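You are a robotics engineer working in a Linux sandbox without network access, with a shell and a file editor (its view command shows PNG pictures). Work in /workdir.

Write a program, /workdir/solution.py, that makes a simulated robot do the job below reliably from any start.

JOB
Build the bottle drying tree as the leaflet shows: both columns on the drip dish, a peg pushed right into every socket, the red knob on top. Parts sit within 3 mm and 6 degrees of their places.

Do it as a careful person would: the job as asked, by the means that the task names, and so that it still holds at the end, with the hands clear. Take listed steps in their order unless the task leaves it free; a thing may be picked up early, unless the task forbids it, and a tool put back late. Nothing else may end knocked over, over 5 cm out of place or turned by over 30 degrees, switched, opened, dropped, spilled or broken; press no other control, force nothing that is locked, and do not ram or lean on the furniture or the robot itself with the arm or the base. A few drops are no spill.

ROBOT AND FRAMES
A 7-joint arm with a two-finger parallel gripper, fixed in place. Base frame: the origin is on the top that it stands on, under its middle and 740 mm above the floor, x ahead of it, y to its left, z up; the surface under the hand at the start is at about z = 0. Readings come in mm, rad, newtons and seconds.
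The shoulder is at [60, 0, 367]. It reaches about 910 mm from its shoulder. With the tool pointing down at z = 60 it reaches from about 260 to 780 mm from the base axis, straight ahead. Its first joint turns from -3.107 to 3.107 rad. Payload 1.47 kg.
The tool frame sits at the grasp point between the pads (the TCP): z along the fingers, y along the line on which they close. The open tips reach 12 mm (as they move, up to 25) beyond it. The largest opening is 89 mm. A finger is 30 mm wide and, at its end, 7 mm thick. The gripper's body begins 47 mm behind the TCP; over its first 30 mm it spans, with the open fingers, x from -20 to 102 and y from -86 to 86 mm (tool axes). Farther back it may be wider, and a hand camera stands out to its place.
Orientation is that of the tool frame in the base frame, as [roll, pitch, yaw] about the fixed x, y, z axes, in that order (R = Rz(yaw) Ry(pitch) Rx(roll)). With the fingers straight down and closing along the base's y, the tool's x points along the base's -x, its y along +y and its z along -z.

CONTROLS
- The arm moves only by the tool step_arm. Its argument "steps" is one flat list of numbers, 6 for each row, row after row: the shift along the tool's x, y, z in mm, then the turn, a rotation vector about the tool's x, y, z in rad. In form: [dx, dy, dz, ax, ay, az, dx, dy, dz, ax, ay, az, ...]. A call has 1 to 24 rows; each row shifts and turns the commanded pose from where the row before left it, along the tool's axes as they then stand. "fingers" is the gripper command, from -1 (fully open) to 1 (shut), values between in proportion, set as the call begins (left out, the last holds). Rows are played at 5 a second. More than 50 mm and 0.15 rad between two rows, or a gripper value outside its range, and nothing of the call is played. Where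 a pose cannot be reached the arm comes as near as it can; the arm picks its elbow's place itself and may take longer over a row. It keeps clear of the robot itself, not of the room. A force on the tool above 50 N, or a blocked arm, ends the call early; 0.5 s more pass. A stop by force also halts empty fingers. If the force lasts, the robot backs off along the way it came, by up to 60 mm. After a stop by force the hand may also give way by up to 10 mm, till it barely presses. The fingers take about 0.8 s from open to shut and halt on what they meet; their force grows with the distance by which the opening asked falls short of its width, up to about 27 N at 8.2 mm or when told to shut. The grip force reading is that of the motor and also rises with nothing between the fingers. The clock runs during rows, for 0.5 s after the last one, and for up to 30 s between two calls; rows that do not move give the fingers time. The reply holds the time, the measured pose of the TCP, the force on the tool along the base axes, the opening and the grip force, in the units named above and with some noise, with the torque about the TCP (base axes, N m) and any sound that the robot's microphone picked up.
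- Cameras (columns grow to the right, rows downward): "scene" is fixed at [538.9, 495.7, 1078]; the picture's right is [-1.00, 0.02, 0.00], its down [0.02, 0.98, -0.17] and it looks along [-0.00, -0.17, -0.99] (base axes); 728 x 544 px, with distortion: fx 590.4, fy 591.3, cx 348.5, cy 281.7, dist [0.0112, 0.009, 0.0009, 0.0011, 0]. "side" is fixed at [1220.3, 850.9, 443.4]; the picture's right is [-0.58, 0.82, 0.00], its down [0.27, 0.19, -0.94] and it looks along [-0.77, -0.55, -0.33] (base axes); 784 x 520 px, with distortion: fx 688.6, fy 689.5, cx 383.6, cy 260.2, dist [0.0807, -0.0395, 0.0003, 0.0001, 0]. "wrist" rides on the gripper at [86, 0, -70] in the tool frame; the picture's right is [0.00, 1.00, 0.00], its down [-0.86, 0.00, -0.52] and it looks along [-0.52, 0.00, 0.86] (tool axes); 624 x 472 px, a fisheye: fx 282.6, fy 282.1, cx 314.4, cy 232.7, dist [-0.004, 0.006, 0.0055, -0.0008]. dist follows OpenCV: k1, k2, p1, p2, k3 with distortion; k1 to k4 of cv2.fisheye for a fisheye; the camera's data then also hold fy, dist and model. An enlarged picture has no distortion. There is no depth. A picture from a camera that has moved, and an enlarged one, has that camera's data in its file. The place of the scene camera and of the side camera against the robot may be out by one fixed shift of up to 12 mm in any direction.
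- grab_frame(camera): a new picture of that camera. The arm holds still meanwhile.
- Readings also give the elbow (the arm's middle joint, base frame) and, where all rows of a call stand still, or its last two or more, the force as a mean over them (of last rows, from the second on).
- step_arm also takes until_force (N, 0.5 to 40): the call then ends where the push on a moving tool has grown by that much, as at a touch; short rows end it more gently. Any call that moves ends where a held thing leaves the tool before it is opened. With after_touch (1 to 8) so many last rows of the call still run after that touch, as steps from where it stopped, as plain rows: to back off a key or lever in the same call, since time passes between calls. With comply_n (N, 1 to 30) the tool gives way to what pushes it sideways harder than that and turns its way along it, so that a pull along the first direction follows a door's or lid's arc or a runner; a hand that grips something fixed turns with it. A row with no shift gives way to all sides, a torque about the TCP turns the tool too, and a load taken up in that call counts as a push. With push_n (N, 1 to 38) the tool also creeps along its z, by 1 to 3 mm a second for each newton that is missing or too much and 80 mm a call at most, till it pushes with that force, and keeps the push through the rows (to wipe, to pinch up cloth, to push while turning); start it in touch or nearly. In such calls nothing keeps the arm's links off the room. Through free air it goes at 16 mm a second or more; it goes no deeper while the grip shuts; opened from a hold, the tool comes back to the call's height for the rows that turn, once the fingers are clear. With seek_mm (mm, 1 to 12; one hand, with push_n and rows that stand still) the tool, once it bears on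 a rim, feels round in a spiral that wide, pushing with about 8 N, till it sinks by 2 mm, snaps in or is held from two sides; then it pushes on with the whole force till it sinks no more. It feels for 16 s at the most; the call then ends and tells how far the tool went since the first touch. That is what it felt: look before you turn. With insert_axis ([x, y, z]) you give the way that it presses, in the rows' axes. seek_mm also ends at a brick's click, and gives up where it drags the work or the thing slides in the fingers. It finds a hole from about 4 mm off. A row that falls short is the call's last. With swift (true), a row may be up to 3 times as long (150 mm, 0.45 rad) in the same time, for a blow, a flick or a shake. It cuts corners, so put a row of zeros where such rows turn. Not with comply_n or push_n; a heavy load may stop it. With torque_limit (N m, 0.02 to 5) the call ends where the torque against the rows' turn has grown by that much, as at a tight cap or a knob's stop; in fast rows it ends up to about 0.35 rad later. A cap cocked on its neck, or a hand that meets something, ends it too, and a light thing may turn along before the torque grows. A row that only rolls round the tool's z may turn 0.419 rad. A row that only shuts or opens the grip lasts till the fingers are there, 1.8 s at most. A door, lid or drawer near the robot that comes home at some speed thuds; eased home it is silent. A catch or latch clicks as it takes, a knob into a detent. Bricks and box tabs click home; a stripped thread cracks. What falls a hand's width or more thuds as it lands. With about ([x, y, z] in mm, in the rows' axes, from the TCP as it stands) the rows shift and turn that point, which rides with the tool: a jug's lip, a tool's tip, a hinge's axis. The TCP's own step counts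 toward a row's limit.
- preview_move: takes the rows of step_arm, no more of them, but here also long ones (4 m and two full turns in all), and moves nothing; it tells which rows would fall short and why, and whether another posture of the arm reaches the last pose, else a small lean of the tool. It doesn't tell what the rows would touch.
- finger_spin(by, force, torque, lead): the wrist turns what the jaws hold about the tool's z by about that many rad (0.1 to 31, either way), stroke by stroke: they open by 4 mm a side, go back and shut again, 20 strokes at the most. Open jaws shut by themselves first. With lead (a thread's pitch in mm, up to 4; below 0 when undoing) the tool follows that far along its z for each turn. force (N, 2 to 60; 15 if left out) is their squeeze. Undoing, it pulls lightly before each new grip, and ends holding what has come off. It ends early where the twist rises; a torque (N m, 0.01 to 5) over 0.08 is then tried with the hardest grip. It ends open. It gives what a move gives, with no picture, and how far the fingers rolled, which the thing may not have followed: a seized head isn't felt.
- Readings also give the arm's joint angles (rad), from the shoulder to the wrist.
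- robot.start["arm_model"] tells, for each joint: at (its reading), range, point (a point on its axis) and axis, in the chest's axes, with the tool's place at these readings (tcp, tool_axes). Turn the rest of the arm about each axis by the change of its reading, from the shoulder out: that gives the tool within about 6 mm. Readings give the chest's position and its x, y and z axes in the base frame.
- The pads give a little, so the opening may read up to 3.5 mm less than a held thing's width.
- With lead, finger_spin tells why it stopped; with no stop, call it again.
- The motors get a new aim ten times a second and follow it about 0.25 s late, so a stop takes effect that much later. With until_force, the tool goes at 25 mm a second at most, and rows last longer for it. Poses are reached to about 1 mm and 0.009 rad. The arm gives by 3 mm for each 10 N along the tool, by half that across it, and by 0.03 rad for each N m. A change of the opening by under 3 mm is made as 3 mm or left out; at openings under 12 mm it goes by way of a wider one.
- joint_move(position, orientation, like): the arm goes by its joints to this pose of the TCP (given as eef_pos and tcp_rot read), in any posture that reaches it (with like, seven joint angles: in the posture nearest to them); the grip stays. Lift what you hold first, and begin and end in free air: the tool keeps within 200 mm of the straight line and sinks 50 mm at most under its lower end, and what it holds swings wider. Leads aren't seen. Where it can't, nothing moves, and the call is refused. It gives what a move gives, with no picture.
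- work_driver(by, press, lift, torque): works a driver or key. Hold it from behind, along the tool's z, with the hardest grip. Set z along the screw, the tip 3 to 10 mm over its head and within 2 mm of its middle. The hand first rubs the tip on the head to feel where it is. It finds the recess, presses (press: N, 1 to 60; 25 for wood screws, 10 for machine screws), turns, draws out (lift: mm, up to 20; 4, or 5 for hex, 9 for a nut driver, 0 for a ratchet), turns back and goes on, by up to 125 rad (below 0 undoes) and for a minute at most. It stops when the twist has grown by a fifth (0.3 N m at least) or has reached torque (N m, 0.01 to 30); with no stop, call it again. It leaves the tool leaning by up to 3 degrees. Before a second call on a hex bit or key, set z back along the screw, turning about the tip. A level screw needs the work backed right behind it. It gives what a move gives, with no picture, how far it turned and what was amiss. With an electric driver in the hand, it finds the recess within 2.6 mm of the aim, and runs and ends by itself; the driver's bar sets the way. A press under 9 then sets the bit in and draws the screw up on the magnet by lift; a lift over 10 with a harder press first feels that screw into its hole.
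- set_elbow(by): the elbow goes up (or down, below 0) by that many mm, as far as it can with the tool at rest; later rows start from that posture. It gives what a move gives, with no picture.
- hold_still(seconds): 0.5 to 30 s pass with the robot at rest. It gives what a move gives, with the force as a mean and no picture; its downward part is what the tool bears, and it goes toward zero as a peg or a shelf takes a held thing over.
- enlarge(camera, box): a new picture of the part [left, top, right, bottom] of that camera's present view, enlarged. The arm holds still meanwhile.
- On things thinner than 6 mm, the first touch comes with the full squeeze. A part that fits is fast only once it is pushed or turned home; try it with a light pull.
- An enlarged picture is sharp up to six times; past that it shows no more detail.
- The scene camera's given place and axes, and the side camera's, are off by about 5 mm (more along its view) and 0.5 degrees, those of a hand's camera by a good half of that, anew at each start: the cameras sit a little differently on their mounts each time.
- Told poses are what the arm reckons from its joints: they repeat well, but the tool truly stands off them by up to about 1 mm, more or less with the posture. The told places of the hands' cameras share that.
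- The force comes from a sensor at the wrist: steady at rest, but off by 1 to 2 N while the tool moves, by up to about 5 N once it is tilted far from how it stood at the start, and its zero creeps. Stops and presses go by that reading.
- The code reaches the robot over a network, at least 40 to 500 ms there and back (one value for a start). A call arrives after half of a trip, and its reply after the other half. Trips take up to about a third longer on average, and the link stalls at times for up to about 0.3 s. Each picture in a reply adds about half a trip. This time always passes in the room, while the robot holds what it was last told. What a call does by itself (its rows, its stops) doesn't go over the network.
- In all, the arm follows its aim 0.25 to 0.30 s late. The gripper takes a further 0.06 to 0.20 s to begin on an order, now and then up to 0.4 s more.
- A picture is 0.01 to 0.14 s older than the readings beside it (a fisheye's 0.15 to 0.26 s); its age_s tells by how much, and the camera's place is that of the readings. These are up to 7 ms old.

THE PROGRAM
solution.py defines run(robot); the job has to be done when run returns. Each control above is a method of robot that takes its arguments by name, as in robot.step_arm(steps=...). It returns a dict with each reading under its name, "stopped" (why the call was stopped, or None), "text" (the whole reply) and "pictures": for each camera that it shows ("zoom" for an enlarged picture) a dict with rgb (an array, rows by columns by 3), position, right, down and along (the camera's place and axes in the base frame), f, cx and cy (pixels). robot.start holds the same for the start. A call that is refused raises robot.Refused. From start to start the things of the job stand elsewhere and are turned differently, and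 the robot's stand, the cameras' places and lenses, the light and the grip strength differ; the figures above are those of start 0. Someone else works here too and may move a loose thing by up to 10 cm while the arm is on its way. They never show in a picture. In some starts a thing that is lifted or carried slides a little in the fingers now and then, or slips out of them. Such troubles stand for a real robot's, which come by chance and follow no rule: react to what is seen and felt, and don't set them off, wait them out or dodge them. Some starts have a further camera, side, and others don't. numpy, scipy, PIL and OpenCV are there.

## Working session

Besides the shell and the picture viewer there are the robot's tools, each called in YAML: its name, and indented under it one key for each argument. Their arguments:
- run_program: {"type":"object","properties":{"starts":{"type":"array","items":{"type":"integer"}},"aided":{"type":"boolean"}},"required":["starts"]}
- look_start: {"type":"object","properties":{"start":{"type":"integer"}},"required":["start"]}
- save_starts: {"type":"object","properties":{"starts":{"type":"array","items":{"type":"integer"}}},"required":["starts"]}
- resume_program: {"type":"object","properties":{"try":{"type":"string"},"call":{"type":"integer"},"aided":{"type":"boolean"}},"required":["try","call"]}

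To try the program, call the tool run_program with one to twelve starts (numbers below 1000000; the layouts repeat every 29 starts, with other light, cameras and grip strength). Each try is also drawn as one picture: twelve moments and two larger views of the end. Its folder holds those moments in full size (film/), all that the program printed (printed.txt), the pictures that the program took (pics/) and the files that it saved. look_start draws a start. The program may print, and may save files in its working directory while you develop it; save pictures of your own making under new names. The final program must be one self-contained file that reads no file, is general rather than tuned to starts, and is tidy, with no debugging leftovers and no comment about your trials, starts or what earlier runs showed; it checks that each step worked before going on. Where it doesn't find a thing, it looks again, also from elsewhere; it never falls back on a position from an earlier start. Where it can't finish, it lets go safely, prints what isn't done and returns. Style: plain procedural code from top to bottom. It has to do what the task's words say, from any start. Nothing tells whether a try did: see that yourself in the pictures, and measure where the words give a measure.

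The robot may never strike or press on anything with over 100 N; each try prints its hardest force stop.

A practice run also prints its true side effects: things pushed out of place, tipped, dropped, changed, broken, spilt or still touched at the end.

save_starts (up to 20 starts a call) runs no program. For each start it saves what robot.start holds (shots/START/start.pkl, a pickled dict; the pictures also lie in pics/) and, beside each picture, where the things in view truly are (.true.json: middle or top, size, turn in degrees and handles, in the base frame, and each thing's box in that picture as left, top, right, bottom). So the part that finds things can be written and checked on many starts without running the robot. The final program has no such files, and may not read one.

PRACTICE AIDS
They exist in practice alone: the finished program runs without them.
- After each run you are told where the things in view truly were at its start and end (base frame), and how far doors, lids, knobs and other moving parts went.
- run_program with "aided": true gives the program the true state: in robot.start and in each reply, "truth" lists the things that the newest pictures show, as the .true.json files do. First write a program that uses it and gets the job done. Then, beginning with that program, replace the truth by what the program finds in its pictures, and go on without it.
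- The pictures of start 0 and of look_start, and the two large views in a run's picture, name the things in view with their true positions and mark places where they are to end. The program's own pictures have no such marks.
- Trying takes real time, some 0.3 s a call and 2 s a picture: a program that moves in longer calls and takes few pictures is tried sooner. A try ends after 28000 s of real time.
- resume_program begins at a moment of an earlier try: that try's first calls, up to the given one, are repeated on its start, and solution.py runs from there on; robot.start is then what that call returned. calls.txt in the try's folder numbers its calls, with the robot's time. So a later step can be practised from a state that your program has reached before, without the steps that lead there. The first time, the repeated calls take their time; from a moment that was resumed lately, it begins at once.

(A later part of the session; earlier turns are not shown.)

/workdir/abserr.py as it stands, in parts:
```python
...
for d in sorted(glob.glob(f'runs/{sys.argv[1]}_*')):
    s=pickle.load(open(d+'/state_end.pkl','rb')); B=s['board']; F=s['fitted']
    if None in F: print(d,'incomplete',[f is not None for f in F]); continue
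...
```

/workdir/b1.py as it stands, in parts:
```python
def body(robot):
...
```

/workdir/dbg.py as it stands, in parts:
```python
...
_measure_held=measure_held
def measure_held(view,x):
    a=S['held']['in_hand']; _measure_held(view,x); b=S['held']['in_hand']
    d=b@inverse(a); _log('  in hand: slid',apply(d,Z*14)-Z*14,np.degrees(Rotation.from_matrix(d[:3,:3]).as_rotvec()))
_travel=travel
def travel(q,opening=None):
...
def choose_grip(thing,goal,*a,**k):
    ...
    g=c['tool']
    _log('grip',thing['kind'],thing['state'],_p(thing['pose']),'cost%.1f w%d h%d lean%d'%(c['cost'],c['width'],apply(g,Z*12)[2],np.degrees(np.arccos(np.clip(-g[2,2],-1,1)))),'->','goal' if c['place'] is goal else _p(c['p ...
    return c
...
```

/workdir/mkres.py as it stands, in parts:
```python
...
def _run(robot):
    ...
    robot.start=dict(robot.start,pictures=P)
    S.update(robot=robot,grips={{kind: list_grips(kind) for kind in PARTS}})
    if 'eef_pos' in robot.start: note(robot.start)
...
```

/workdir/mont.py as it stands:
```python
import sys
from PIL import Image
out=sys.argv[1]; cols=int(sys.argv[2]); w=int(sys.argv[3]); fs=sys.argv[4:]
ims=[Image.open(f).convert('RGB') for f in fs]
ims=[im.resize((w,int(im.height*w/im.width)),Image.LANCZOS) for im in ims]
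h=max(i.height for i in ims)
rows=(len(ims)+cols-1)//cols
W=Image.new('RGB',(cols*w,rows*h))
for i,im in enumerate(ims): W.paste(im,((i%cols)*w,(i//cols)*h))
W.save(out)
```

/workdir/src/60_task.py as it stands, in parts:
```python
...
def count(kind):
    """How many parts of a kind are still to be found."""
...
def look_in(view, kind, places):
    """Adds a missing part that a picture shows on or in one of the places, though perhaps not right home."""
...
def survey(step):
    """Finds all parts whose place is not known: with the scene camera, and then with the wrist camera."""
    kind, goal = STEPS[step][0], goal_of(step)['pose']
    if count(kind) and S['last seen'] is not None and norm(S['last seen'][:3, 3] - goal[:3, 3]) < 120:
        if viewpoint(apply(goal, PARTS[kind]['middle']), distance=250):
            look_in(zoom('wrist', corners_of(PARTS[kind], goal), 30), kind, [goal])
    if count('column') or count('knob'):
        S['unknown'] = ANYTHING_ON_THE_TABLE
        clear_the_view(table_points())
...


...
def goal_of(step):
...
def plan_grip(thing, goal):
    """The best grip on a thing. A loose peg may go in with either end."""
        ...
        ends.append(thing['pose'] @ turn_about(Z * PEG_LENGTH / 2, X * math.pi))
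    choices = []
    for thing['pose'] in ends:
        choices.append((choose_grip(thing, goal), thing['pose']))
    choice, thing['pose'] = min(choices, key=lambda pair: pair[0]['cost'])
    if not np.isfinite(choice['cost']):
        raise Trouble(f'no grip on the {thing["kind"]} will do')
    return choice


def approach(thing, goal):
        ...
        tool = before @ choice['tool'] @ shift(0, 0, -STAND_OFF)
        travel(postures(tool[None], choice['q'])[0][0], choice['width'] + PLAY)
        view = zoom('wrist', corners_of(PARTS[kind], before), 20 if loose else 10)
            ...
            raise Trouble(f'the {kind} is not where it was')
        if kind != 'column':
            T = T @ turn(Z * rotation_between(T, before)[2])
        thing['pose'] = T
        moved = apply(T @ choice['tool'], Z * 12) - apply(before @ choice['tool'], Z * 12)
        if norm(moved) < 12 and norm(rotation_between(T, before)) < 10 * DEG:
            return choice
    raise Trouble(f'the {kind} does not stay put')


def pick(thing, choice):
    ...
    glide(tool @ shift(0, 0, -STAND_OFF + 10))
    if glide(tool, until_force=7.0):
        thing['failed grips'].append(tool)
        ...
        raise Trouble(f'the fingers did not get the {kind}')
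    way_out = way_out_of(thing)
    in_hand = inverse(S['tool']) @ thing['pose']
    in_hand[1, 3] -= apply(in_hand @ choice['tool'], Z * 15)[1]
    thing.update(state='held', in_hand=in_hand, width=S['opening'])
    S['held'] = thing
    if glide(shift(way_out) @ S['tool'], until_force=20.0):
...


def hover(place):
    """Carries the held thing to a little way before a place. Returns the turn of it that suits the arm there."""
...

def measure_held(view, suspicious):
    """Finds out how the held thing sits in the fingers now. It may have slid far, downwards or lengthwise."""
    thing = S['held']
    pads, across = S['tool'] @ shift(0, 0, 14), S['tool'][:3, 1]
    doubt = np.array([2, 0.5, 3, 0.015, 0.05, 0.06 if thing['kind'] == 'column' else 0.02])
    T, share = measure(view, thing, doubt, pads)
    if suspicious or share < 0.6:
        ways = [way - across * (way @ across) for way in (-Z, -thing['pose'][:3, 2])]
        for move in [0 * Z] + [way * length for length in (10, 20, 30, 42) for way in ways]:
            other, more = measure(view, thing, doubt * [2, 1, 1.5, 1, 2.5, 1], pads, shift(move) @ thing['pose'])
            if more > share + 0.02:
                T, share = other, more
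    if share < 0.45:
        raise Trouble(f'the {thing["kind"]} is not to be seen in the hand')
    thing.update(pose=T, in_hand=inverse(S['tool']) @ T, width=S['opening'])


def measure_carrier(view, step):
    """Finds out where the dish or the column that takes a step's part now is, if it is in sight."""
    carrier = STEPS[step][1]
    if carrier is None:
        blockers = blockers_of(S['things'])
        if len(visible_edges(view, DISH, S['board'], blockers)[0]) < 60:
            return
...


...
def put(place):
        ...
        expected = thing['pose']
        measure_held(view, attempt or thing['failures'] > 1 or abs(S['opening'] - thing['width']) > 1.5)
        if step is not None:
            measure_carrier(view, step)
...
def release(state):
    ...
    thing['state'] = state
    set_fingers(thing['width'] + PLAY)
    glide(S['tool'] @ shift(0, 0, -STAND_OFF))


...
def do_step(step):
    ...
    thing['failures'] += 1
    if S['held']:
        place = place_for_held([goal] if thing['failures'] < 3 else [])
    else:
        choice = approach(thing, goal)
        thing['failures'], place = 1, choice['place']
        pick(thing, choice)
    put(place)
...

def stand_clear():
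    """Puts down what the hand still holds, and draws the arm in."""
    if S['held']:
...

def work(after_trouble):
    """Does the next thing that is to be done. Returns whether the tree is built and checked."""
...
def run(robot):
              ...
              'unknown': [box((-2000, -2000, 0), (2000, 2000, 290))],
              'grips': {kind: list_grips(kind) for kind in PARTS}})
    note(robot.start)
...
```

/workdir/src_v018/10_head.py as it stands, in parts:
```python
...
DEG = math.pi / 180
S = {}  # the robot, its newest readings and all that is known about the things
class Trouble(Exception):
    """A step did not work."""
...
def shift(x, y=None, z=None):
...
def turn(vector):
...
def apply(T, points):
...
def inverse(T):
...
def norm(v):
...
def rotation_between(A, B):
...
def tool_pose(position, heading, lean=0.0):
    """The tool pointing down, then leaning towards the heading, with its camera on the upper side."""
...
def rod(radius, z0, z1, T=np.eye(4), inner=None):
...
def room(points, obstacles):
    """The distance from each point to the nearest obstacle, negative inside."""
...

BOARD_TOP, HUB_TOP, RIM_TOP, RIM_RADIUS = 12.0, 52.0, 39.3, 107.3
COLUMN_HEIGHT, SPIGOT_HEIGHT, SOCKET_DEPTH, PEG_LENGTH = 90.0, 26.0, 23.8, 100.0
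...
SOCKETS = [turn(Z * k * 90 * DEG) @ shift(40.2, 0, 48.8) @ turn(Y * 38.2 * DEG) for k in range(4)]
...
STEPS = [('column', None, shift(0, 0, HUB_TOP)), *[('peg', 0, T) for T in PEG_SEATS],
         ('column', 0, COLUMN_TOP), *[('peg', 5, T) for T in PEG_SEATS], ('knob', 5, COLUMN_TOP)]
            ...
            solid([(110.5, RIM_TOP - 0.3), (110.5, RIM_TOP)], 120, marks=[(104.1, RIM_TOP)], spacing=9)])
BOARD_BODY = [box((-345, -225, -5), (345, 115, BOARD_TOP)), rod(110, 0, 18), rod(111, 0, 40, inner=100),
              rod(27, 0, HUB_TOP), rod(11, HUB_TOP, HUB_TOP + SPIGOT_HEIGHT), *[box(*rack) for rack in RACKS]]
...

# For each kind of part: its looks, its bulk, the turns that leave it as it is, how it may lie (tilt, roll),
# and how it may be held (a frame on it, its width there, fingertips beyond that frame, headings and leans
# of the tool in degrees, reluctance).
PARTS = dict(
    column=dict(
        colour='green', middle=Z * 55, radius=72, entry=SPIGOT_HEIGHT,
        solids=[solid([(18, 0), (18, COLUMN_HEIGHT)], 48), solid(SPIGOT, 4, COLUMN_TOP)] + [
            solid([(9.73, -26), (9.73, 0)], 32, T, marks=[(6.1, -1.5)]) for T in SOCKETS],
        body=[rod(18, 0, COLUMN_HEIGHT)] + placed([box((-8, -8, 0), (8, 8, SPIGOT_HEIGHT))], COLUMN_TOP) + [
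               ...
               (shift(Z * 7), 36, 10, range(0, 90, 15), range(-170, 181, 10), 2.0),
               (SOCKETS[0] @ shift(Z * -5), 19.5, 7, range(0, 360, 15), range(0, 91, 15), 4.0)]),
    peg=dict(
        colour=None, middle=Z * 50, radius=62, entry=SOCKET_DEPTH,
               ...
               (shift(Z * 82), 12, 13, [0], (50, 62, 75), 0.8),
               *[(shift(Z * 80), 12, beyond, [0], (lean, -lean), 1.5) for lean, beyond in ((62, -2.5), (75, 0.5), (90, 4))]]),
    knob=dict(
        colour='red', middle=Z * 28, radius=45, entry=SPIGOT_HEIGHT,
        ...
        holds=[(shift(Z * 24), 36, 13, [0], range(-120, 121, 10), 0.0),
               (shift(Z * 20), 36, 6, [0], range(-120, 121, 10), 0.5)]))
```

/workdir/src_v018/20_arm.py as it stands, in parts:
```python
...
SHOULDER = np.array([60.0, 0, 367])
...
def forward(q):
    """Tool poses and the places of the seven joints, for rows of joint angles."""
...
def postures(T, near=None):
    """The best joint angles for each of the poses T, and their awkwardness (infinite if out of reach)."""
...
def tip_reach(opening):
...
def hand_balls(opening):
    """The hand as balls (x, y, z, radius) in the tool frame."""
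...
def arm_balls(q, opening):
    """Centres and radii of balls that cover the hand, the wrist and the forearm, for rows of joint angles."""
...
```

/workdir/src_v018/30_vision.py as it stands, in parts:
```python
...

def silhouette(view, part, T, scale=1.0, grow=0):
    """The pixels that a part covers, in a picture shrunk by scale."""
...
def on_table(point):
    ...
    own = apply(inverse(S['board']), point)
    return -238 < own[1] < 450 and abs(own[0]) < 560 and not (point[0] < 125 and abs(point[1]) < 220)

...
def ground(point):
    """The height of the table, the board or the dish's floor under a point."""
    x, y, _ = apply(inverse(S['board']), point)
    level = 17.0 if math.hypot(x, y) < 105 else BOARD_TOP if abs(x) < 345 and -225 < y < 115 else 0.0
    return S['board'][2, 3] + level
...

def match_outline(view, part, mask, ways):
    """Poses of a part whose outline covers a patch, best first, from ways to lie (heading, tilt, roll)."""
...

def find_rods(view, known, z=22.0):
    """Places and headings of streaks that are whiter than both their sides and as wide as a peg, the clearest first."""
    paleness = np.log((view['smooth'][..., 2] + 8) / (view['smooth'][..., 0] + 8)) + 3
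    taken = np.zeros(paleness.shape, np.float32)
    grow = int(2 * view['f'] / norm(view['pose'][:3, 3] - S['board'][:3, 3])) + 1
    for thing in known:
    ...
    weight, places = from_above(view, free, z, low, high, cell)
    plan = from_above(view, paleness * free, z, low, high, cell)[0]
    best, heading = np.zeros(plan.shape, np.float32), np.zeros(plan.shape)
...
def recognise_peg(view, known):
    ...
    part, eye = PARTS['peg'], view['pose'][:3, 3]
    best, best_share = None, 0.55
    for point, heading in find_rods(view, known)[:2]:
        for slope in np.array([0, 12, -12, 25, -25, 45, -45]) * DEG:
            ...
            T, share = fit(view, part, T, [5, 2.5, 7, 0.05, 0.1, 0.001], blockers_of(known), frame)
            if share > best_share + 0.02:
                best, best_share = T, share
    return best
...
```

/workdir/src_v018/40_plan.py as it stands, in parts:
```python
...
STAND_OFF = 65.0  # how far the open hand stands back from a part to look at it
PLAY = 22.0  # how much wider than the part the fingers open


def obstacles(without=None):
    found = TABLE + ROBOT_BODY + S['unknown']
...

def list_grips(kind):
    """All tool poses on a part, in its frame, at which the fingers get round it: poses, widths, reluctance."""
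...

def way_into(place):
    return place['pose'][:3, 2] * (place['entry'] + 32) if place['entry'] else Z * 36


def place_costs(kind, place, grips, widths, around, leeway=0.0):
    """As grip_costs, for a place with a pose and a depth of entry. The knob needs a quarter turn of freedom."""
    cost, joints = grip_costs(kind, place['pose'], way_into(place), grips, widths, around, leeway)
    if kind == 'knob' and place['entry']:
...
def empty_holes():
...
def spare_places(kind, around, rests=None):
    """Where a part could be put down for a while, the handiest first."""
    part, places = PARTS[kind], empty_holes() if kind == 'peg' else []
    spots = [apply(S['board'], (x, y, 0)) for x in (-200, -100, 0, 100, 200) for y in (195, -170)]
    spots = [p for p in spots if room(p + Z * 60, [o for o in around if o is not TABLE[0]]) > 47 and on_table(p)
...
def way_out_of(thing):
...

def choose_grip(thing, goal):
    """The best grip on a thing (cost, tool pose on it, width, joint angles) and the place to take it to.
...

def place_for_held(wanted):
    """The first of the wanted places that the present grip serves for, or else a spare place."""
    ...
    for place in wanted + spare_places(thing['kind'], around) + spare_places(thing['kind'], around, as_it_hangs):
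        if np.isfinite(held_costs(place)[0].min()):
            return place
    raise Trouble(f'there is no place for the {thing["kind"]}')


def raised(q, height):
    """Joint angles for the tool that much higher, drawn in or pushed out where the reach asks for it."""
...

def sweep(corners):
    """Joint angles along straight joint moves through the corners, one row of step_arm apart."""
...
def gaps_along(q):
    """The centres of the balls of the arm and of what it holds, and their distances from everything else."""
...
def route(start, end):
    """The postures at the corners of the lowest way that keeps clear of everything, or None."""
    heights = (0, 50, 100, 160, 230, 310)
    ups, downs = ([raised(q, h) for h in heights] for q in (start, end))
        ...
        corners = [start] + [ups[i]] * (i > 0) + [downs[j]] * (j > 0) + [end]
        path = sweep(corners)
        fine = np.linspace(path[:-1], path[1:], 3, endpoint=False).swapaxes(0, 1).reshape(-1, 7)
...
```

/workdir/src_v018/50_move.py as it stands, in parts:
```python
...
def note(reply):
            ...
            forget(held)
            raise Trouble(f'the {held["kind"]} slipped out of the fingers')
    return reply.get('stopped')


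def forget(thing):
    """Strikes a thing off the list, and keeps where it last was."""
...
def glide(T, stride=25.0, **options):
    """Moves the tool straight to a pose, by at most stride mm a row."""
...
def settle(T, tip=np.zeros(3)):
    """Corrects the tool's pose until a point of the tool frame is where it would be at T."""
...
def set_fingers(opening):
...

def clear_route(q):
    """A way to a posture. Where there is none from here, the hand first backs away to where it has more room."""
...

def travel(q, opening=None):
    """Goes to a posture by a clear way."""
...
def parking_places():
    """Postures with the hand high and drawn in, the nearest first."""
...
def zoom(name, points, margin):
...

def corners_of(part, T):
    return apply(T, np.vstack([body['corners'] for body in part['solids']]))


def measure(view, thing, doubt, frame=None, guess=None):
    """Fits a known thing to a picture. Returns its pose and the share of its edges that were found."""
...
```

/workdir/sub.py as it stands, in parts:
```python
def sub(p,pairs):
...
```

```bash
cd /workdir
sed -n '/forced drop step 2/,/TROUBLE no grip/p' runs/019_start13/log.txt | cut -c1-150 | awk '$6>0.5 || !/  fit/' | head -30; ls runs/019_start13/ov_0[67]* runs/019_start13/ov_08*; python3 mont.py pics/b.png 4 380 $(ls runs/019_start13/ov_07*.jpg runs/019_start13/ov_08*.jpg | head -4); sed -n '/forced drop step 1/,/step 2 peg/p' runs/019_start4/log.txt | cut -c1-150 | awk '$6>0.5 || !/  fit/' | head -30
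```

```text
[67|106] STOP forced drop step 2 [390.9 218.  105.2] t30.7 h169 y-131.3
[69|109] TROUBLE the peg slipped out of the fingers
[95|196]   fit peg wrist 95 0.51 [291.2 137.5  30.3] t82.4 h82 y84.7 moved [-5.2  5.8 12.9] 5.0deg
[95|196]   fit peg wrist 95 0.71 [295.4 143.7  36.6] t90.9 h87 y-112.9 moved [-0.9 12.  -1.6] 11.5deg
[95|196] ==== check
[97|204]   fit dish wrist 97 0.97 [471.1 231.8  -0.1] t0.0 h-54 y176.3 moved [-0.2  0.4 -0.1] 0.0deg
[97|204]   fit column wrist 97 0.87 [471.3 231.6  52.1] t0.2 h-111 y86.4 moved [ 0.2 -0.1  0.2] 0.2deg
[97|204]   offset column [-0.2  0.1  0.2] 0.2deg
[97|204]   fit peg wrist 97 0.89 [472.8 257.2  83.1] t39.9 h86 y-171.8 moved [-0.1  0.2  0.9] 1.9deg
[97|204]   offset peg [-0.4  0.1  0.8] 1.9deg
[97|204] ==== step 2 peg
[97|204] grip none peg [295.4 143.7  36.6] t90.9 h87 y-112.9
[97|204] grip none peg [300.8 243.5  35. ] t89.1 h-93 y-112.9
[97|204] TROUBLE no grip on the peg will do
runs/019_start13/ov_072.jpg
runs/019_start13/ov_074.jpg
runs/019_start13/ov_079.jpg
runs/019_start13/ov_084.jpg
runs/019_start13/ov_086.jpg
[46|75] STOP forced drop step 1 [335.5 262.1  82.5] t0.6 h-100 y-2.1
[48|78] TROUBLE the peg slipped out of the fingers
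[71|166]   fit peg wrist 71 0.63 [311.6 217.2  81.3] t133.6 h66 y-107.9 moved [-2.8  9.9 -4.7] 4.7deg
[71|166] ==== check
[74|175]   fit dish wrist 74 1.00 [498.4 311.1   0.5] t0.0 h87 y-2.1 moved [0.1 0.1 0.1] 0.0deg
[74|175]   fit column wrist 74 0.80 [498.9 311.3  52.9] t0.2 h99 y-2.1 moved [0.6 0.1 0.3] 0.2deg
[74|175]   offset column [0.6 0.2 0.3] 0.2deg
[74|175] ==== step 1 peg
[74|175] grip none peg [311.6 217.2  81.3] t133.6 h66 y-107.9
[74|175] grip peg loose [341.3 283.3  12.3] t46.4 h-114 y-107.9 cost0.7 w12 h82 lean37 -> goal 0.2s
[77|181] TROUBLE the peg is not where it was
[106|299]   fit peg wrist 106 0.56 [746.  407.3  22.4] t94.3 h176 y-4.9 moved [0.7 2.  3.9] 4.8deg
[106|299]   fit peg wrist 106 0.52 [745.4 407.   23.4] t84.4 h179 y171.1 moved [0.6 4.3 5.4] 8.2deg
[106|299]   fit peg wrist 106 0.56 [742.1 403.3  36. ] t99.7 h175 y-6.1 moved [-2.8  0.6 -2.8] 2.4deg
[113|334]   fit peg wrist 113 0.82 [331.1 260.4  12.8] t0.7 h173 y-2.3 moved [-0.3  0.7  0.3] 0.7deg
[113|334]   fit peg wrist 113 0.64 [331.1 260.6  34.1] t0.7 h38 y-3.1 moved [-0.2  0.9  1.5] 1.2deg
[113|334] ==== check
[115|342]   fit dish wrist 115 1.00 [498.1 311.    0.2] t0.0 h114 y-2.1 moved [-0.3 -0.1 -0.3] 0.0deg
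[115|342]   fit column wrist 115 0.81 [498.6 311.1  52.4] t0.2 h89 y-2.2 moved [0.5 0.1 0.1] 0.2deg
[115|342]   offset column [0.5 0.1 0.1] 0.2deg
[115|342] ==== step 1 peg
[115|342] grip peg racked [331.1 260.4  12.8] t0.7 h173 y-2.3 cost0.7 w12 h82 lean27 -> goal 0.3s
[118|349]   fit peg wrist 118 0.79 [330.8 260.1  12.7] t0.7 h-172 y-2.3 moved [-0.2 -0.3 -0.1] 0.2deg
[128|368]   fit peg wrist 128 0.82 [558.2 309.2 126.7] t38.2 h-3 y-104.2 moved [-0.7  0.3  0.5] 0.2deg
[128|368]   in hand: slid [-0.9 -0.6 -0.4] [0.1 0.2 0. ]
[128|368]   fit column wrist 128 0.76 [499.1 311.4  52.7] t0.2 h84 y-2.0 moved [0.5 0.2 0.3] 0.2deg
[132|375]   push 7.0 left -0.4 lat [-0.4  0. ] F [-1.  -1.   4.6]
[135|378]   fit column wrist 135 0.81 [498.4 311.5  53.1] t0.3 h63 y-2.1 moved [-0.7  0.1  0.4] 0.1deg
[135|378]   fit peg wrist 135 0.84 [523.8 310.6  83.5] t40.4 h-2 y-103.4 moved [-0.1 -0.   0.4] 2.1deg
[135|378]   offset peg [-0.3 -0.   0.2] 2.1deg
```

View /workdir/pics/b.png

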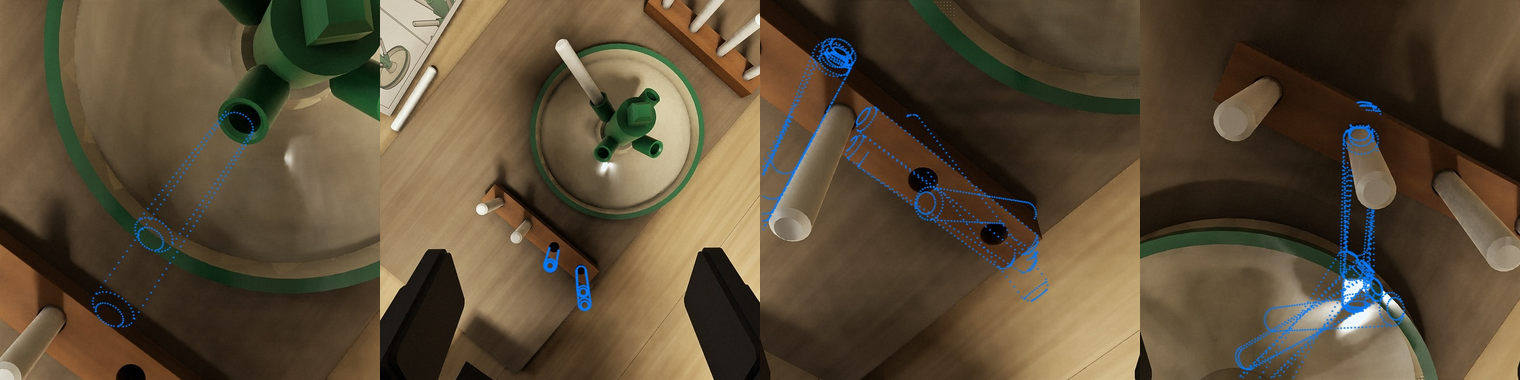

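```bash
cd /workdir && python3 - <<'E'
exec(open('sub.py').read())
sub('src/10_head.py',[
("BOARD_TOP, HUB_TOP, RIM_TOP, RIM_RADIUS = 12.0, 52.0, 39.3, 107.3","BOARD_TOP, DISH_FLOOR, HUB_TOP, RIM_TOP, RIM_RADIUS = 12.0, 23.0, 52.0, 39.3, 107.3"),
("rod(110, 0, 18), rod(111, 0, 40, inner=100),","rod(105, 0, DISH_FLOOR), rod(111, 0, 40, inner=98),"),
("""# For each kind of part: its looks, its bulk, the turns that leave it as it is, how it may lie (tilt, roll),
# and how it may be held (a frame on it, its width there, fingertips beyond that frame, headings and leans
# of the tool in degrees, reluctance).
""","""# For each kind of part: its looks, its bulk, the turns that leave it as it is, how it may lie (tilt, roll),
# and how it may be held, as a rule and in a tight spot (a frame on it, its width there, fingertips beyond that
# frame, headings and leans of the tool in degrees, reluctance).
"""),
("""               (SOCKETS[0] @ shift(Z * -5), 19.5, 7, range(0, 360, 15), range(0, 91, 15), 4.0)]),
""","""               (SOCKETS[0] @ shift(Z * -5), 19.5, 7, range(0, 360, 15), range(0, 91, 15), 4.0)],
        rare_holds=[(shift(Z * 106), 16, 5, [45], range(-130, 131, 10), 2.0),
                    (shift(Z * 45), 36, 4, [45], range(-170, 181, 10), 2.0),
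                    (shift(Z * 3), 36, 4, range(0, 90, 15), range(-170, 181, 10), 2.5)]),
"""),
("""               *[(shift(Z * 80), 12, beyond, [0], (lean, -lean), 1.5) for lean, beyond in ((62, -2.5), (75, 0.5), (90, 4))]]),
""","""               *[(shift(Z * 80), 12, beyond, [0], (lean, -lean), 1.5) for lean, beyond in LEANS_ON_A_ROD[1:4]]],
        rare_holds=[(shift(Z * z), 12, beyond, [0], (lean, -lean), 2.5) for z in (52, 66, 82, 96)
                    for lean, beyond in LEANS_ON_A_ROD]),
"""),
("""               (shift(Z * 20), 36, 6, [0], range(-120, 121, 10), 0.5)]))
""","""               (shift(Z * 20), 36, 6, [0], range(-120, 121, 10), 0.5)],
        rare_holds=[(shift(Z * 10), 36, 4, [0], range(-170, 181, 10), 2.0),
                    (shift(Z * 51), 32, 5, [0], range(-120, 121, 10), 2.0),
                    (shift(Z * 31) @ turn(X * 90 * DEG), 62, 5, [0, 180], [0], 4.0)]))
"""),
("# For each kind of part: its looks","""# Leans of the tool on a lying peg, each with the depth at which the fingertips' corners stay just off the ground.
LEANS_ON_A_ROD = [(lean, (4.2 - 15 * abs(math.cos(lean * DEG))) / math.sin(lean * DEG))
                  for lean in (47, 62, 75, 90, 105, 118, 133)]

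# For each kind of part: its looks"""),
])
sub('src/30_vision.py',[
("level = 17.0 if","level = DISH_FLOOR if"),
("-238 < own[1] < 450","-262 < own[1] < 450"),
("def match_outline",'''def grounded(view, part, T):
    """A measured pose, moved along the line of sight to touch the ground if it nearly does."""
    gap = min(corner[2] - ground(corner) for corner in corners_of(part, T)[::3])
    ray = apply(T, part['middle']) - view['pose'][:3, 3]
    return shift(-ray * gap / ray[2]) @ T if abs(gap) < 4 and ray[2] < -0.5 * norm(ray) else T


def match_outline'''),
("def find_rods(view, known, z=22.0):",'''def paleness(view):
    """How white rather than brown each pixel is."""
    return np.log((view['smooth'][..., 2] + 8) / (view['smooth'][..., 0] + 8)) + 3


def looks_white(view, T):
    """Whether a picture is paler where it should show a peg than round about."""
    inside, near, far = (silhouette(view, PARTS['peg'], T, grow=grow) > 0 for grow in (0, 3, 14))
    pale = paleness(view)
    return inside.any() and (far & ~near).any() and np.median(pale[inside]) > np.median(pale[far & ~near]) + 0.015


def find_rods(view, known, z=22.0):'''),
("""    paleness = np.log((view['smooth'][..., 2] + 8) / (view['smooth'][..., 0] + 8)) + 3
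    taken = np.zeros(paleness.shape, np.float32)
""","""    taken = np.zeros(view['rgb'].shape[:2], np.float32)
"""),
("paleness * free","paleness(view) * free"),
("    best, best_share = None, 0.55\n","    best, best_share = None, 0.6\n"),
("            if share > best_share + 0.02:\n","            if share > best_share + 0.02 and looks_white(view, T):\n"),
("def silhouette(",'''def corners_of(part, T):
    return apply(T, np.vstack([body['corners'] for body in part['solids']]))


def silhouette('''),
])
sub('src/50_move.py',[(("def corners_of","def measure("),"")])
sub('src/40_plan.py',[
("PLAY = 22.0  # how much wider than the part the fingers open\n","PLAY, TIGHT_PLAY = 22.0, 9.0  # how much wider than the part the fingers open\n"),
(("def list_grips","def way_into"),'''def list_grips(kind, holds, plays):
    """All tool poses on a part, in its frame, at which the fingers get round it, with their widths and plays."""
    grips = []
    for play in plays:
        for frame, width, beyond, rolls, leans, reluctance in holds:
            balls = np.vstack([hand_balls(opening) - [0, 0, back, 0] for opening, back in (
                (width + play, 0), (width + play, 15), (width + play, 35), (width + 4, 0))])
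            for roll in rolls:
                for lean in leans:
                    T = frame @ tool_pose(np.zeros(3), roll * DEG, lean * DEG) @ shift(0, 0, beyond - tip_reach(width))
                    if (room(apply(T, balls[:, :3]), PARTS[kind]['body']) - balls[:, 3]).min() > 1.0:
                        grips.append((T, width, play, reluctance + 0.4 * abs(lean * DEG) + 0.2 * (lean < 0)
                                      + 1.0 * (play < PLAY)))
    return np.array(grips, GRIP)


def grip_costs(kind, T, way_out, grips, around, leeway=0.0):
    """How awkward each grip is on a part at T in each of the part's turns, and the joint angles for it.

    The hand has to get there with open fingers, and to move the part by way_out with shut ones."""
    turns = np.array(PARTS[kind]['turns'])
    tools = (T @ turns[None] @ grips['tool'][:, None]).reshape(-1, 4, 4)
    jaws = np.repeat(np.c_[grips['width'], grips['play']], len(turns), 0)
    cost, joints = np.full(len(tools), np.inf), np.zeros((len(tools), 7))
    for shut, play in np.unique(jaws, axis=0):
        live = np.flatnonzero((jaws == (shut, play)).all(1) & (tools[:, 2, 2] < 0.2))
        q, awkward = postures(tools[live])
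        wide = shut + play
        for opening, move in ((wide, None), (shut, None), (wide, -STAND_OFF), (wide, -25.0), (shut, way_out)):
            live, q, awkward = (a[np.isfinite(awkward)] for a in (live, q, awkward))
            if not len(live):
                break
            there = q
            if move is not None:
                moved = tools[live] @ shift(Z * move) if np.isscalar(move) else shift(move) @ tools[live]
                there, also = postures(moved, q)
                awkward = np.maximum(awkward, also) + np.where(np.abs(there - q).max(1) < 0.7, 0, np.inf)
            centres, radii = arm_balls(there, opening)
            margin = np.clip(0.1 * norm(centres[0] - centres[0, 0]) - 3.5, 0.6, 12) * play / PLAY
            slack = room(centres, around) - radii - margin + leeway
            awkward = awkward + np.where(slack.min(1) < 0, np.inf, 0.12 * np.exp(-(slack / margin).min(1).clip(0) / 2))
        cost[live], joints[live] = awkward, q
    return cost.reshape(len(grips), -1) + grips['reluctance'][:, None], joints.reshape(len(grips), -1, 7)


'''),
("def obstacles(without","GRIP = np.dtype([('tool', float, (4, 4)), ('width', float), ('play', float), ('reluctance', float)])\n\n\ndef obstacles(without"),
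("open\n\n\nGRIP","open\nGRIP"),
("def place_costs(kind, place, grips, widths, around, leeway=0.0):","def place_costs(kind, place, grips, around, leeway=0.0):"),
("way_into(place), grips, widths, around, leeway)","way_into(place), grips, around, leeway)"),
(("def choose_grip","def place_for_held"),'''def choose_grip(thing, goal, grips):
    """The best of the grips on a thing (cost, tool pose on it, width, play, posture) and the place to take it to.

    That place is the goal if one grip serves for both, and else a spare place for a new grip."""
    kind, around = thing['kind'], obstacles(thing)
    turns = np.array(PARTS[kind]['turns'])
    here, joints = grip_costs(kind, thing['pose'], way_out_of(thing), grips, around)
    here = here + 0.04 * norm(joints - S['q'])
    tools = thing['pose'] @ turns[None] @ grips['tool'][:, None]
    for failed in thing['failed grips']:
        here = here + 3 * ((tools[..., :3, :3] * failed[:3, :3]).sum((2, 3)) > 2.6)
    usable = np.argsort(here.min(1))[:np.isfinite(here.min(1)).sum()]
    if not len(usable):
        return dict(cost=np.inf)

    def best(place, among):
        there, joints_there = place_costs(kind, place, grips[among], around)
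        swing = norm(joints[among][:, :, None] - joints_there[:, None])
        total = (here[among][:, :, None] + there[:, None] + 0.05 * swing).min(2) - grips['reluctance'][among, None]
        i, j = np.unravel_index(total.argmin(), total.shape)
        grip = grips[among[i]]
        return dict(cost=total[i, j], tool=turns[j] @ grip['tool'], width=grip['width'], play=grip['play'],
                    q=joints[among[i], j], place=place)

    chosen = best(goal, usable)
    if chosen['cost'] < 5 + 6 * thing['detours']:
        return chosen
    onward = S['grips'][kind][0]
    at_goal = place_costs(kind, goal, onward, around)[0].min(1) - onward['reluctance']
    order = np.argsort(at_goal + onward['reluctance'])[:min(150, np.isfinite(at_goal).sum())]
    for place in spare_places(kind, around) if len(order) else []:
        choice = best(place, usable[:600 // len(turns)])
        if choice['cost'] + 2 < chosen['cost']:
            then = place_costs(kind, place, onward[order], around)[0].min(1) + at_goal[order]
            choice['cost'] += 2 + min(then.min(), 12 + 3 * math.acos(np.clip(place['pose'][2, 2], -1, 1)))
            chosen = min(chosen, choice, key=lambda option: option['cost'])
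    return chosen


def held_costs(place):
    """How awkward the present grip is at a place, in each of the held part's turns, and the joint angles for it."""
    thing = S['held']
    grip = np.array([(inverse(thing['in_hand']), thing['width'], thing['play'], 0.0)], GRIP)
    cost, joints = place_costs(thing['kind'], place, grip, obstacles(), leeway=2.5)
    return cost[0] + 0.05 * norm(joints[0] - S['q']), joints[0]


'''),
(("def raised(q","def sweep"),'''def leaving(q, back, height):
    """The postures on a way from q: back along the tool, then up, drawn in or pushed out as the reach asks."""
    T, way = forward(q[None])[0][0] @ shift(0, 0, -back), [q]
    out = (T[:3, 3] - SHOULDER) * [1, 1, 0]
    steps = np.array([0, -30, 30, -60, 60, -100, -150])
    legs = [[T]] * (back > 0) + [[shift(Z * height + step * out / norm(out)) @ T for step in steps]] * (height > 0)
    for poses in legs:
        there, cost = postures(np.array(poses), way[-1])
        cost = cost + np.abs(steps[:len(poses)]) / 60 + np.abs(there - way[-1]).max(1)
        if np.isfinite(cost.min()):
            way.append(there[cost.argmin()])
    return way


'''),
(("    heights = (0, 50","        path = sweep(corners)"),'''    legs = [(0, 0), (0, 50), (0, 100), (0, 160), (0, 230), (70, 0), (70, 90), (70, 200), (0, 310)]
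    starts, ends = ([leaving(q, *leg) for leg in legs] for q in (start, end))
    best, best_slack = None, -np.inf
    for i, j in sorted(np.ndindex(len(legs), len(legs)), key=lambda ij: np.dot(np.add(legs[ij[0]], legs[ij[1]]), (3, 1))):
        corners = starts[i] + ends[j][::-1]
'''),
])
sub('src/50_move.py',[
("""            raise Trouble(f'the {held["kind"]} slipped out of the fingers')
""","""            raise Trouble(f'the {held["kind"]} slipped out of the fingers')
        if abs(S['opening'] - held['width']) > 2.5:
            held['width'] = S['opening']
            raise Trouble(f'the {held["kind"]} shifted in the fingers')
"""),
(("def clear_route(q):","def travel"),'''def back_away():
    """Moves the hand a little, without turning it, to where it has more room. Returns whether it could."""
    centres, gaps = gaps_along(S['q'][None])
    around = obstacles()
    ways = np.array([way for way in np.ndindex(3, 3, 2) if way != (1, 1, 0)]) - [1, 1, 0]
    ways = 45 * ways / norm(ways)[:, None]
    after = room(centres + np.multiply.outer([0.25, 0.5, 0.75, 1], ways)[:, :, None], around) - room(centres, around) + gaps
    worth = np.minimum(after[-1], 60).mean(1) + np.minimum(after[-1].min(1), 60) + 0.2 * ways[:, 2] - 0.1 * np.maximum(
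        norm(S['tool'][:3, 3] + ways - SHOULDER), 600)
    worth[(after < np.minimum(gaps - 1, 4)).any((0, 2))] = -np.inf
    return np.isfinite(worth.max()) and not glide(shift(ways[worth.argmax()]) @ S['tool'])


def clear_route(q):
    """A way to a posture. Where there is none from here, the hand first backs away."""
    for _ in range(6):
        corners = route(S['q'], q)
        if corners:
            return corners
        if not back_away():
            break
    raise Trouble('there is no clear way for the arm')


'''),
])
sub('src/60_task.py',[
(("""    kind, goal = STEPS[step][0], goal_of(step)['pose']
    if count(kind) and S""","    if count('column') or count('knob'):\n        S['unknown']"),'''    kind = STEPS[step][0]
    if count(kind) and S['last seen'] is not None:
        for place in [goal_of(step)] + empty_holes() * (kind == 'peg'):
            T = place['pose']
            if count(kind) and norm(apply(inverse(T), S['last seen'][:3, 3]) * [2.5, 2.5, 1]) < 130:
                if viewpoint(apply(T, PARTS[kind]['middle']), lean=0.1, distance=250):
                    look_in(zoom('wrist', corners_of(PARTS[kind], T), 30), kind, [T])
'''),
("""    choices = []
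    for thing['pose'] in ends:
        choices.append((choose_grip(thing, goal), thing['pose']))
    choice, thing['pose'] = min(choices, key=lambda pair: pair[0]['cost'])
    if not np.isfinite(choice['cost']):
        raise Trouble(f'no grip on the {thing["kind"]} will do')
    return choice
""","""    chosen, end = dict(cost=np.inf), ends[0]
    for grips in S['grips'][thing['kind']]:
        for T in ends if chosen['cost'] > 11 else []:
            thing['pose'] = T
            choice = choose_grip(thing, goal, grips)
            if choice['cost'] < chosen['cost']:
                chosen, end = choice, T
    thing['pose'] = end
    if not np.isfinite(chosen['cost']):
        raise Trouble(f'no grip on the {thing["kind"]} will do')
    return chosen
"""),
("choice['q'])[0][0], choice['width'] + PLAY)","choice['q'])[0][0], choice['width'] + choice['play'])"),
("""        if kind != 'column':
            T = T @ turn(Z * rotation_between(T, before)[2])
        thing['pose'] = T
        moved = apply(T @ choice['tool'], Z * 12) - apply(before @ choice['tool'], Z * 12)
        if norm(moved) < 12 and norm(rotation_between(T, before)) < 10 * DEG:
            return choice
""","""        if kind != 'column':
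            T = T @ turn(Z * rotation_between(T, before)[2])
        thing['pose'] = T = grounded(view, PARTS[kind], T) if loose else T
        grip = np.array([(choice['tool'], choice['width'], choice['play'], 0.0)], GRIP)
        moved = apply(T @ choice['tool'], Z * 12) - apply(before @ choice['tool'], Z * 12)
        if norm(moved) < 12 and norm(rotation_between(T, before)) < 10 * DEG and np.isfinite(
                grip_costs(kind, T, way_out_of(thing), grip, obstacles(thing), leeway=1.5)[0][0, 0]):
            return choice
"""),
(("    if glide(tool, until_force=7.0):","    way_out = way_out_of(thing)"),'''    if not glide(tool, until_force=7.0):
        settle(tool)
    elif norm(tool[:3, 3] - S['tool'][:3, 3]) < 3.5:
        glide(S['tool'] @ shift(0, 0, -1.5))
    else:
        thing['failed grips'].append(tool)
        glide(tool @ shift(0, 0, -STAND_OFF))
        raise Trouble(f'the hand met something on its way to the {kind}')
    set_fingers(0)
    if not -4.5 < S['opening'] - choice['width'] < 2.5:
        set_fingers(choice['width'] + choice['play'])
        glide(tool @ shift(0, 0, -STAND_OFF))
        thing['failed grips'].append(tool)
        raise Trouble(f'the fingers did not get the {kind}')
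'''),
("in_hand=in_hand, width=S['opening'])\n    S['held']","in_hand=in_hand, width=S['opening'], play=choice['play'])\n    S['held']"),
(("def measure_held(view","def measure_carrier"),'''def measure_held(view, suspicious):
    """Finds out how the held thing sits in the fingers now, and returns whether it is seen there.

    It may have slid far, downwards or lengthwise, and a column may have been caught again by its spigot."""
    thing = S['held']
    pads, across, was = S['tool'] @ shift(0, 0, 14), S['tool'][:3, 1], thing['pose']
    doubt = np.array([2, 0.5, 3, 0.015, 0.05, 0.06 if thing['kind'] == 'column' else 0.02])
    T, share = measure(view, thing, doubt, pads)
    if suspicious or share < 0.6:
        if thing['kind'] == 'column' and S['opening'] < 17.5:
            x, y, _ = across @ was[:3, :3]
            was = was @ turn(Z * (math.atan2(y, x) % (90 * DEG) - 45 * DEG))
        ways = [way - across * (way @ across) for way in (-Z, -was[:3, 2])]
        for move in [0 * Z] + [way * length for length in (10, 20, 30, 42) for way in ways]:
            other, more = measure(view, thing, doubt * [2, 1, 1.5, 1, 2.5, 1], pads, shift(move) @ was)
            if more > share + 0.02:
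                T, share = other, more
    if share > 0.45:
        thing.update(pose=T, in_hand=inverse(S['tool']) @ T)
    return share > 0.45


'''),
("""        measure_held(view, attempt or thing['failures'] > 1 or abs(S['opening'] - thing['width']) > 1.5)
""","""        if not measure_held(view, attempt > 0):
            raise Trouble(f'the {kind} is not to be seen in the hand')
"""),
("    set_fingers(thing['width'] + PLAY)\n    glide(S['tool'] @ shift(0, 0, -STAND_OFF))\n",'''    set_fingers(thing['width'] + thing['play'])
    glide(S['tool'] @ shift(0, 0, -STAND_OFF))


def set_down():
    """Lowers the held thing by touch, over a spare place if there is a way to one, and lets go of it."""
    thing = S['held']
    try:
        hover(dict(place_for_held([], holes=False), lift=40.0))
    except Trouble as trouble:
        print(f'Trouble: {trouble}.')
    if S['held']:
        glide(shift(-Z * S['tool'][2, 3]) @ S['tool'], until_force=4.0)
        forget(thing)
        release('loose')
'''),
("""    if S['held']:
        place = place_for_held([goal] if thing['failures'] < 3 else [])
""","""    if S['held']:
        if thing['failures'] > 4 or not measure_held(zoom('wrist', corners_of(PARTS[kind], thing['pose']), 40), True):
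            set_down()
            return
        place = place_for_held([goal] if thing['failures'] < 4 else [])
"""),
(("def stand_clear():","def work("),""),
("""        stand_clear()
""","""        if S['held']:
            set_down()
        travel(parking_places()[0], 89)
"""),
("""{kind: list_grips(kind) for kind in PARTS}})""","""{kind: (list_grips(kind, part['holds'], [PLAY]),
                               list_grips(kind, part['holds'] + part['rare_holds'], [PLAY, TIGHT_PLAY]))
                        for kind, part in PARTS.items()}})"""),
])
sub('src/40_plan.py',[
("else Z * 36\n","else Z * (36 + place.get('lift', 0))\n"),
("    part, places = PARTS[kind], empty_holes() if kind == 'peg' else []\n","    part, places = PARTS[kind], []\n"),
("    for place in spare_places(kind, around) if len(order) else []:","    for place in empty_holes() * (kind == 'peg') + spare_places(kind, around) if len(order) else []:"),
("def place_for_held(wanted):","def place_for_held(wanted, lift=0.0):"),
("""        if np.isfinite(held_costs(place)[0].min()):
            return place
""","""        place['lift'] = lift
        if np.isfinite(held_costs(place)[0].min()):
            return place
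"""),
])
sub('src/60_task.py',[
("hover(dict(place_for_held([], holes=False), lift=40.0))","hover(place_for_held([], lift=40.0))"),
("place_for_held([goal] if thing['failures'] < 4 else [])","place_for_held([goal] * (thing['failures'] < 4) + empty_holes() * (kind == 'peg'))"),
])
sub('dbg.py',[
("a=S['held']['in_hand']; _measure_held(view,x); b=","a=S['held']['in_hand']; ok=_measure_held(view,x); b="),
("np.degrees(Rotation.from_matrix(d[:3,:3]).as_rotvec()))\n","np.degrees(Rotation.from_matrix(d[:3,:3]).as_rotvec()),'' if ok else 'NOT SEEN'); return ok\n"),
("'cost%.1f w%d h%d lean%d'%(c['cost'],c['width'],","'cost%.1f w%d+%d h%d lean%d'%(c['cost'],c['width'],c['play'],"),
])
s=open('mkres.py').read().replace("grips={{kind: list_grips(kind) for kind in PARTS}}","grips={{kind: (list_grips(kind, part['holds'], [PLAY]),list_grips(kind, part['holds'] + part['rare_holds'], [PLAY, TIGHT_PLAY])) for kind, part in PARTS.items()}}"); open('mkres.py','w').write(s)
open('lib.py','a').write('''
def all_grips(): S['grips']={kind: (list_grips(kind, part['holds'], [PLAY]),list_grips(kind, part['holds'] + part['rare_holds'], [PLAY, TIGHT_PLAY])) for kind, part in PARTS.items()}
def desc(c,T):
    tool=T@c['tool']; g=c['tool']
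    return 'c%.1f w%d+%d h%d tilt%d'%(c['cost'],c['width'],c['play'],apply(g,Z*22)[2],np.degrees(np.arccos(np.clip(-tool[2,2],-1,1))))
def chain(thing,goal):
    out=[]; t=time.time(); ok=False
    for i in range(4):
        try: c=plan_grip(thing,goal)
        except Trouble as e: out.append(str(e)); break
        tool=thing['pose']@c['tool']@shift(0,0,-STAND_OFF); S['opening']=c['width']+c['play']
        r=route(S['q'],postures(tool[None],c['q'])[0][0])
        out.append(desc(c,thing['pose'])+('' if r else ' NOROUTE')+('' if c['place'] is goal else ' ->t%d'%np.degrees(np.arccos(min(1,c['place']['pose'][2,2])))))
        thing['pose']=c['place']['pose']; thing['detours']+=1; thing['state']=c['place']['state']
        if c['place'] is goal: ok=True; break
    return ok,' | '.join(out)+' %.0fs'%(time.time()-t)
''')
E
cat > t7.py <<'E'
exec(open('lib.py').read())
t=time.time(); all_grips(); G=S['grips']; print({k:[len(x) for x in v] for k,v in G.items()},time.time()-t)
for d in sorted(glob.glob('runs/019_*')):
    S.update(pickle.load(open(d+'/state_end.pkl','rb')))
    for t in list(S['things']):
        if t['kind']=='peg' and t['state']=='loose':
            T=t['pose']; gap=min(c[2]-ground(c) for c in corners_of(PARTS['peg'],T))
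            if abs(gap)<4: t['pose']=shift(-Z*gap)@T
            print(d,'gap %.1f'%gap,chain(t,goal_of(S['fitted'].index(None)))); t['pose']=T
E
./build.sh dbg; python3 t7.py
```

```text
{'column': [327, 912], 'peg': [14, 140], 'knob': [50, 226]} 1.0538356304168701
runs/019_start1 gap 0.0 (True, 'c4.8 w12+9 h99 tilt41 1s')
runs/019_start11 gap 0.8 (False, 'no grip on the peg will do 1s')
runs/019_start13 gap 17.1 (True, 'c3.6 w12+22 h103 tilt50 1s')
runs/019_start13 gap -0.4 (True, 'c3.5 w12+22 h103 tilt43 3s')
runs/019_start3 gap 16.9 (True, 'c4.3 w12+22 h52 tilt44 3s')
runs/019_start4 gap 1.0 (False, 'no grip on the peg will do 1s')
runs/019_start5 gap 1.1 (True, 'c3.4 w12+22 h103 tilt45 1s')
runs/019_start6 gap 0.9 (True, 'c3.5 w12+9 h83 tilt28 1s')
runs/019_start8 gap -0.3 (True, 'c5.1 w12+9 h95 tilt14 4s')
```

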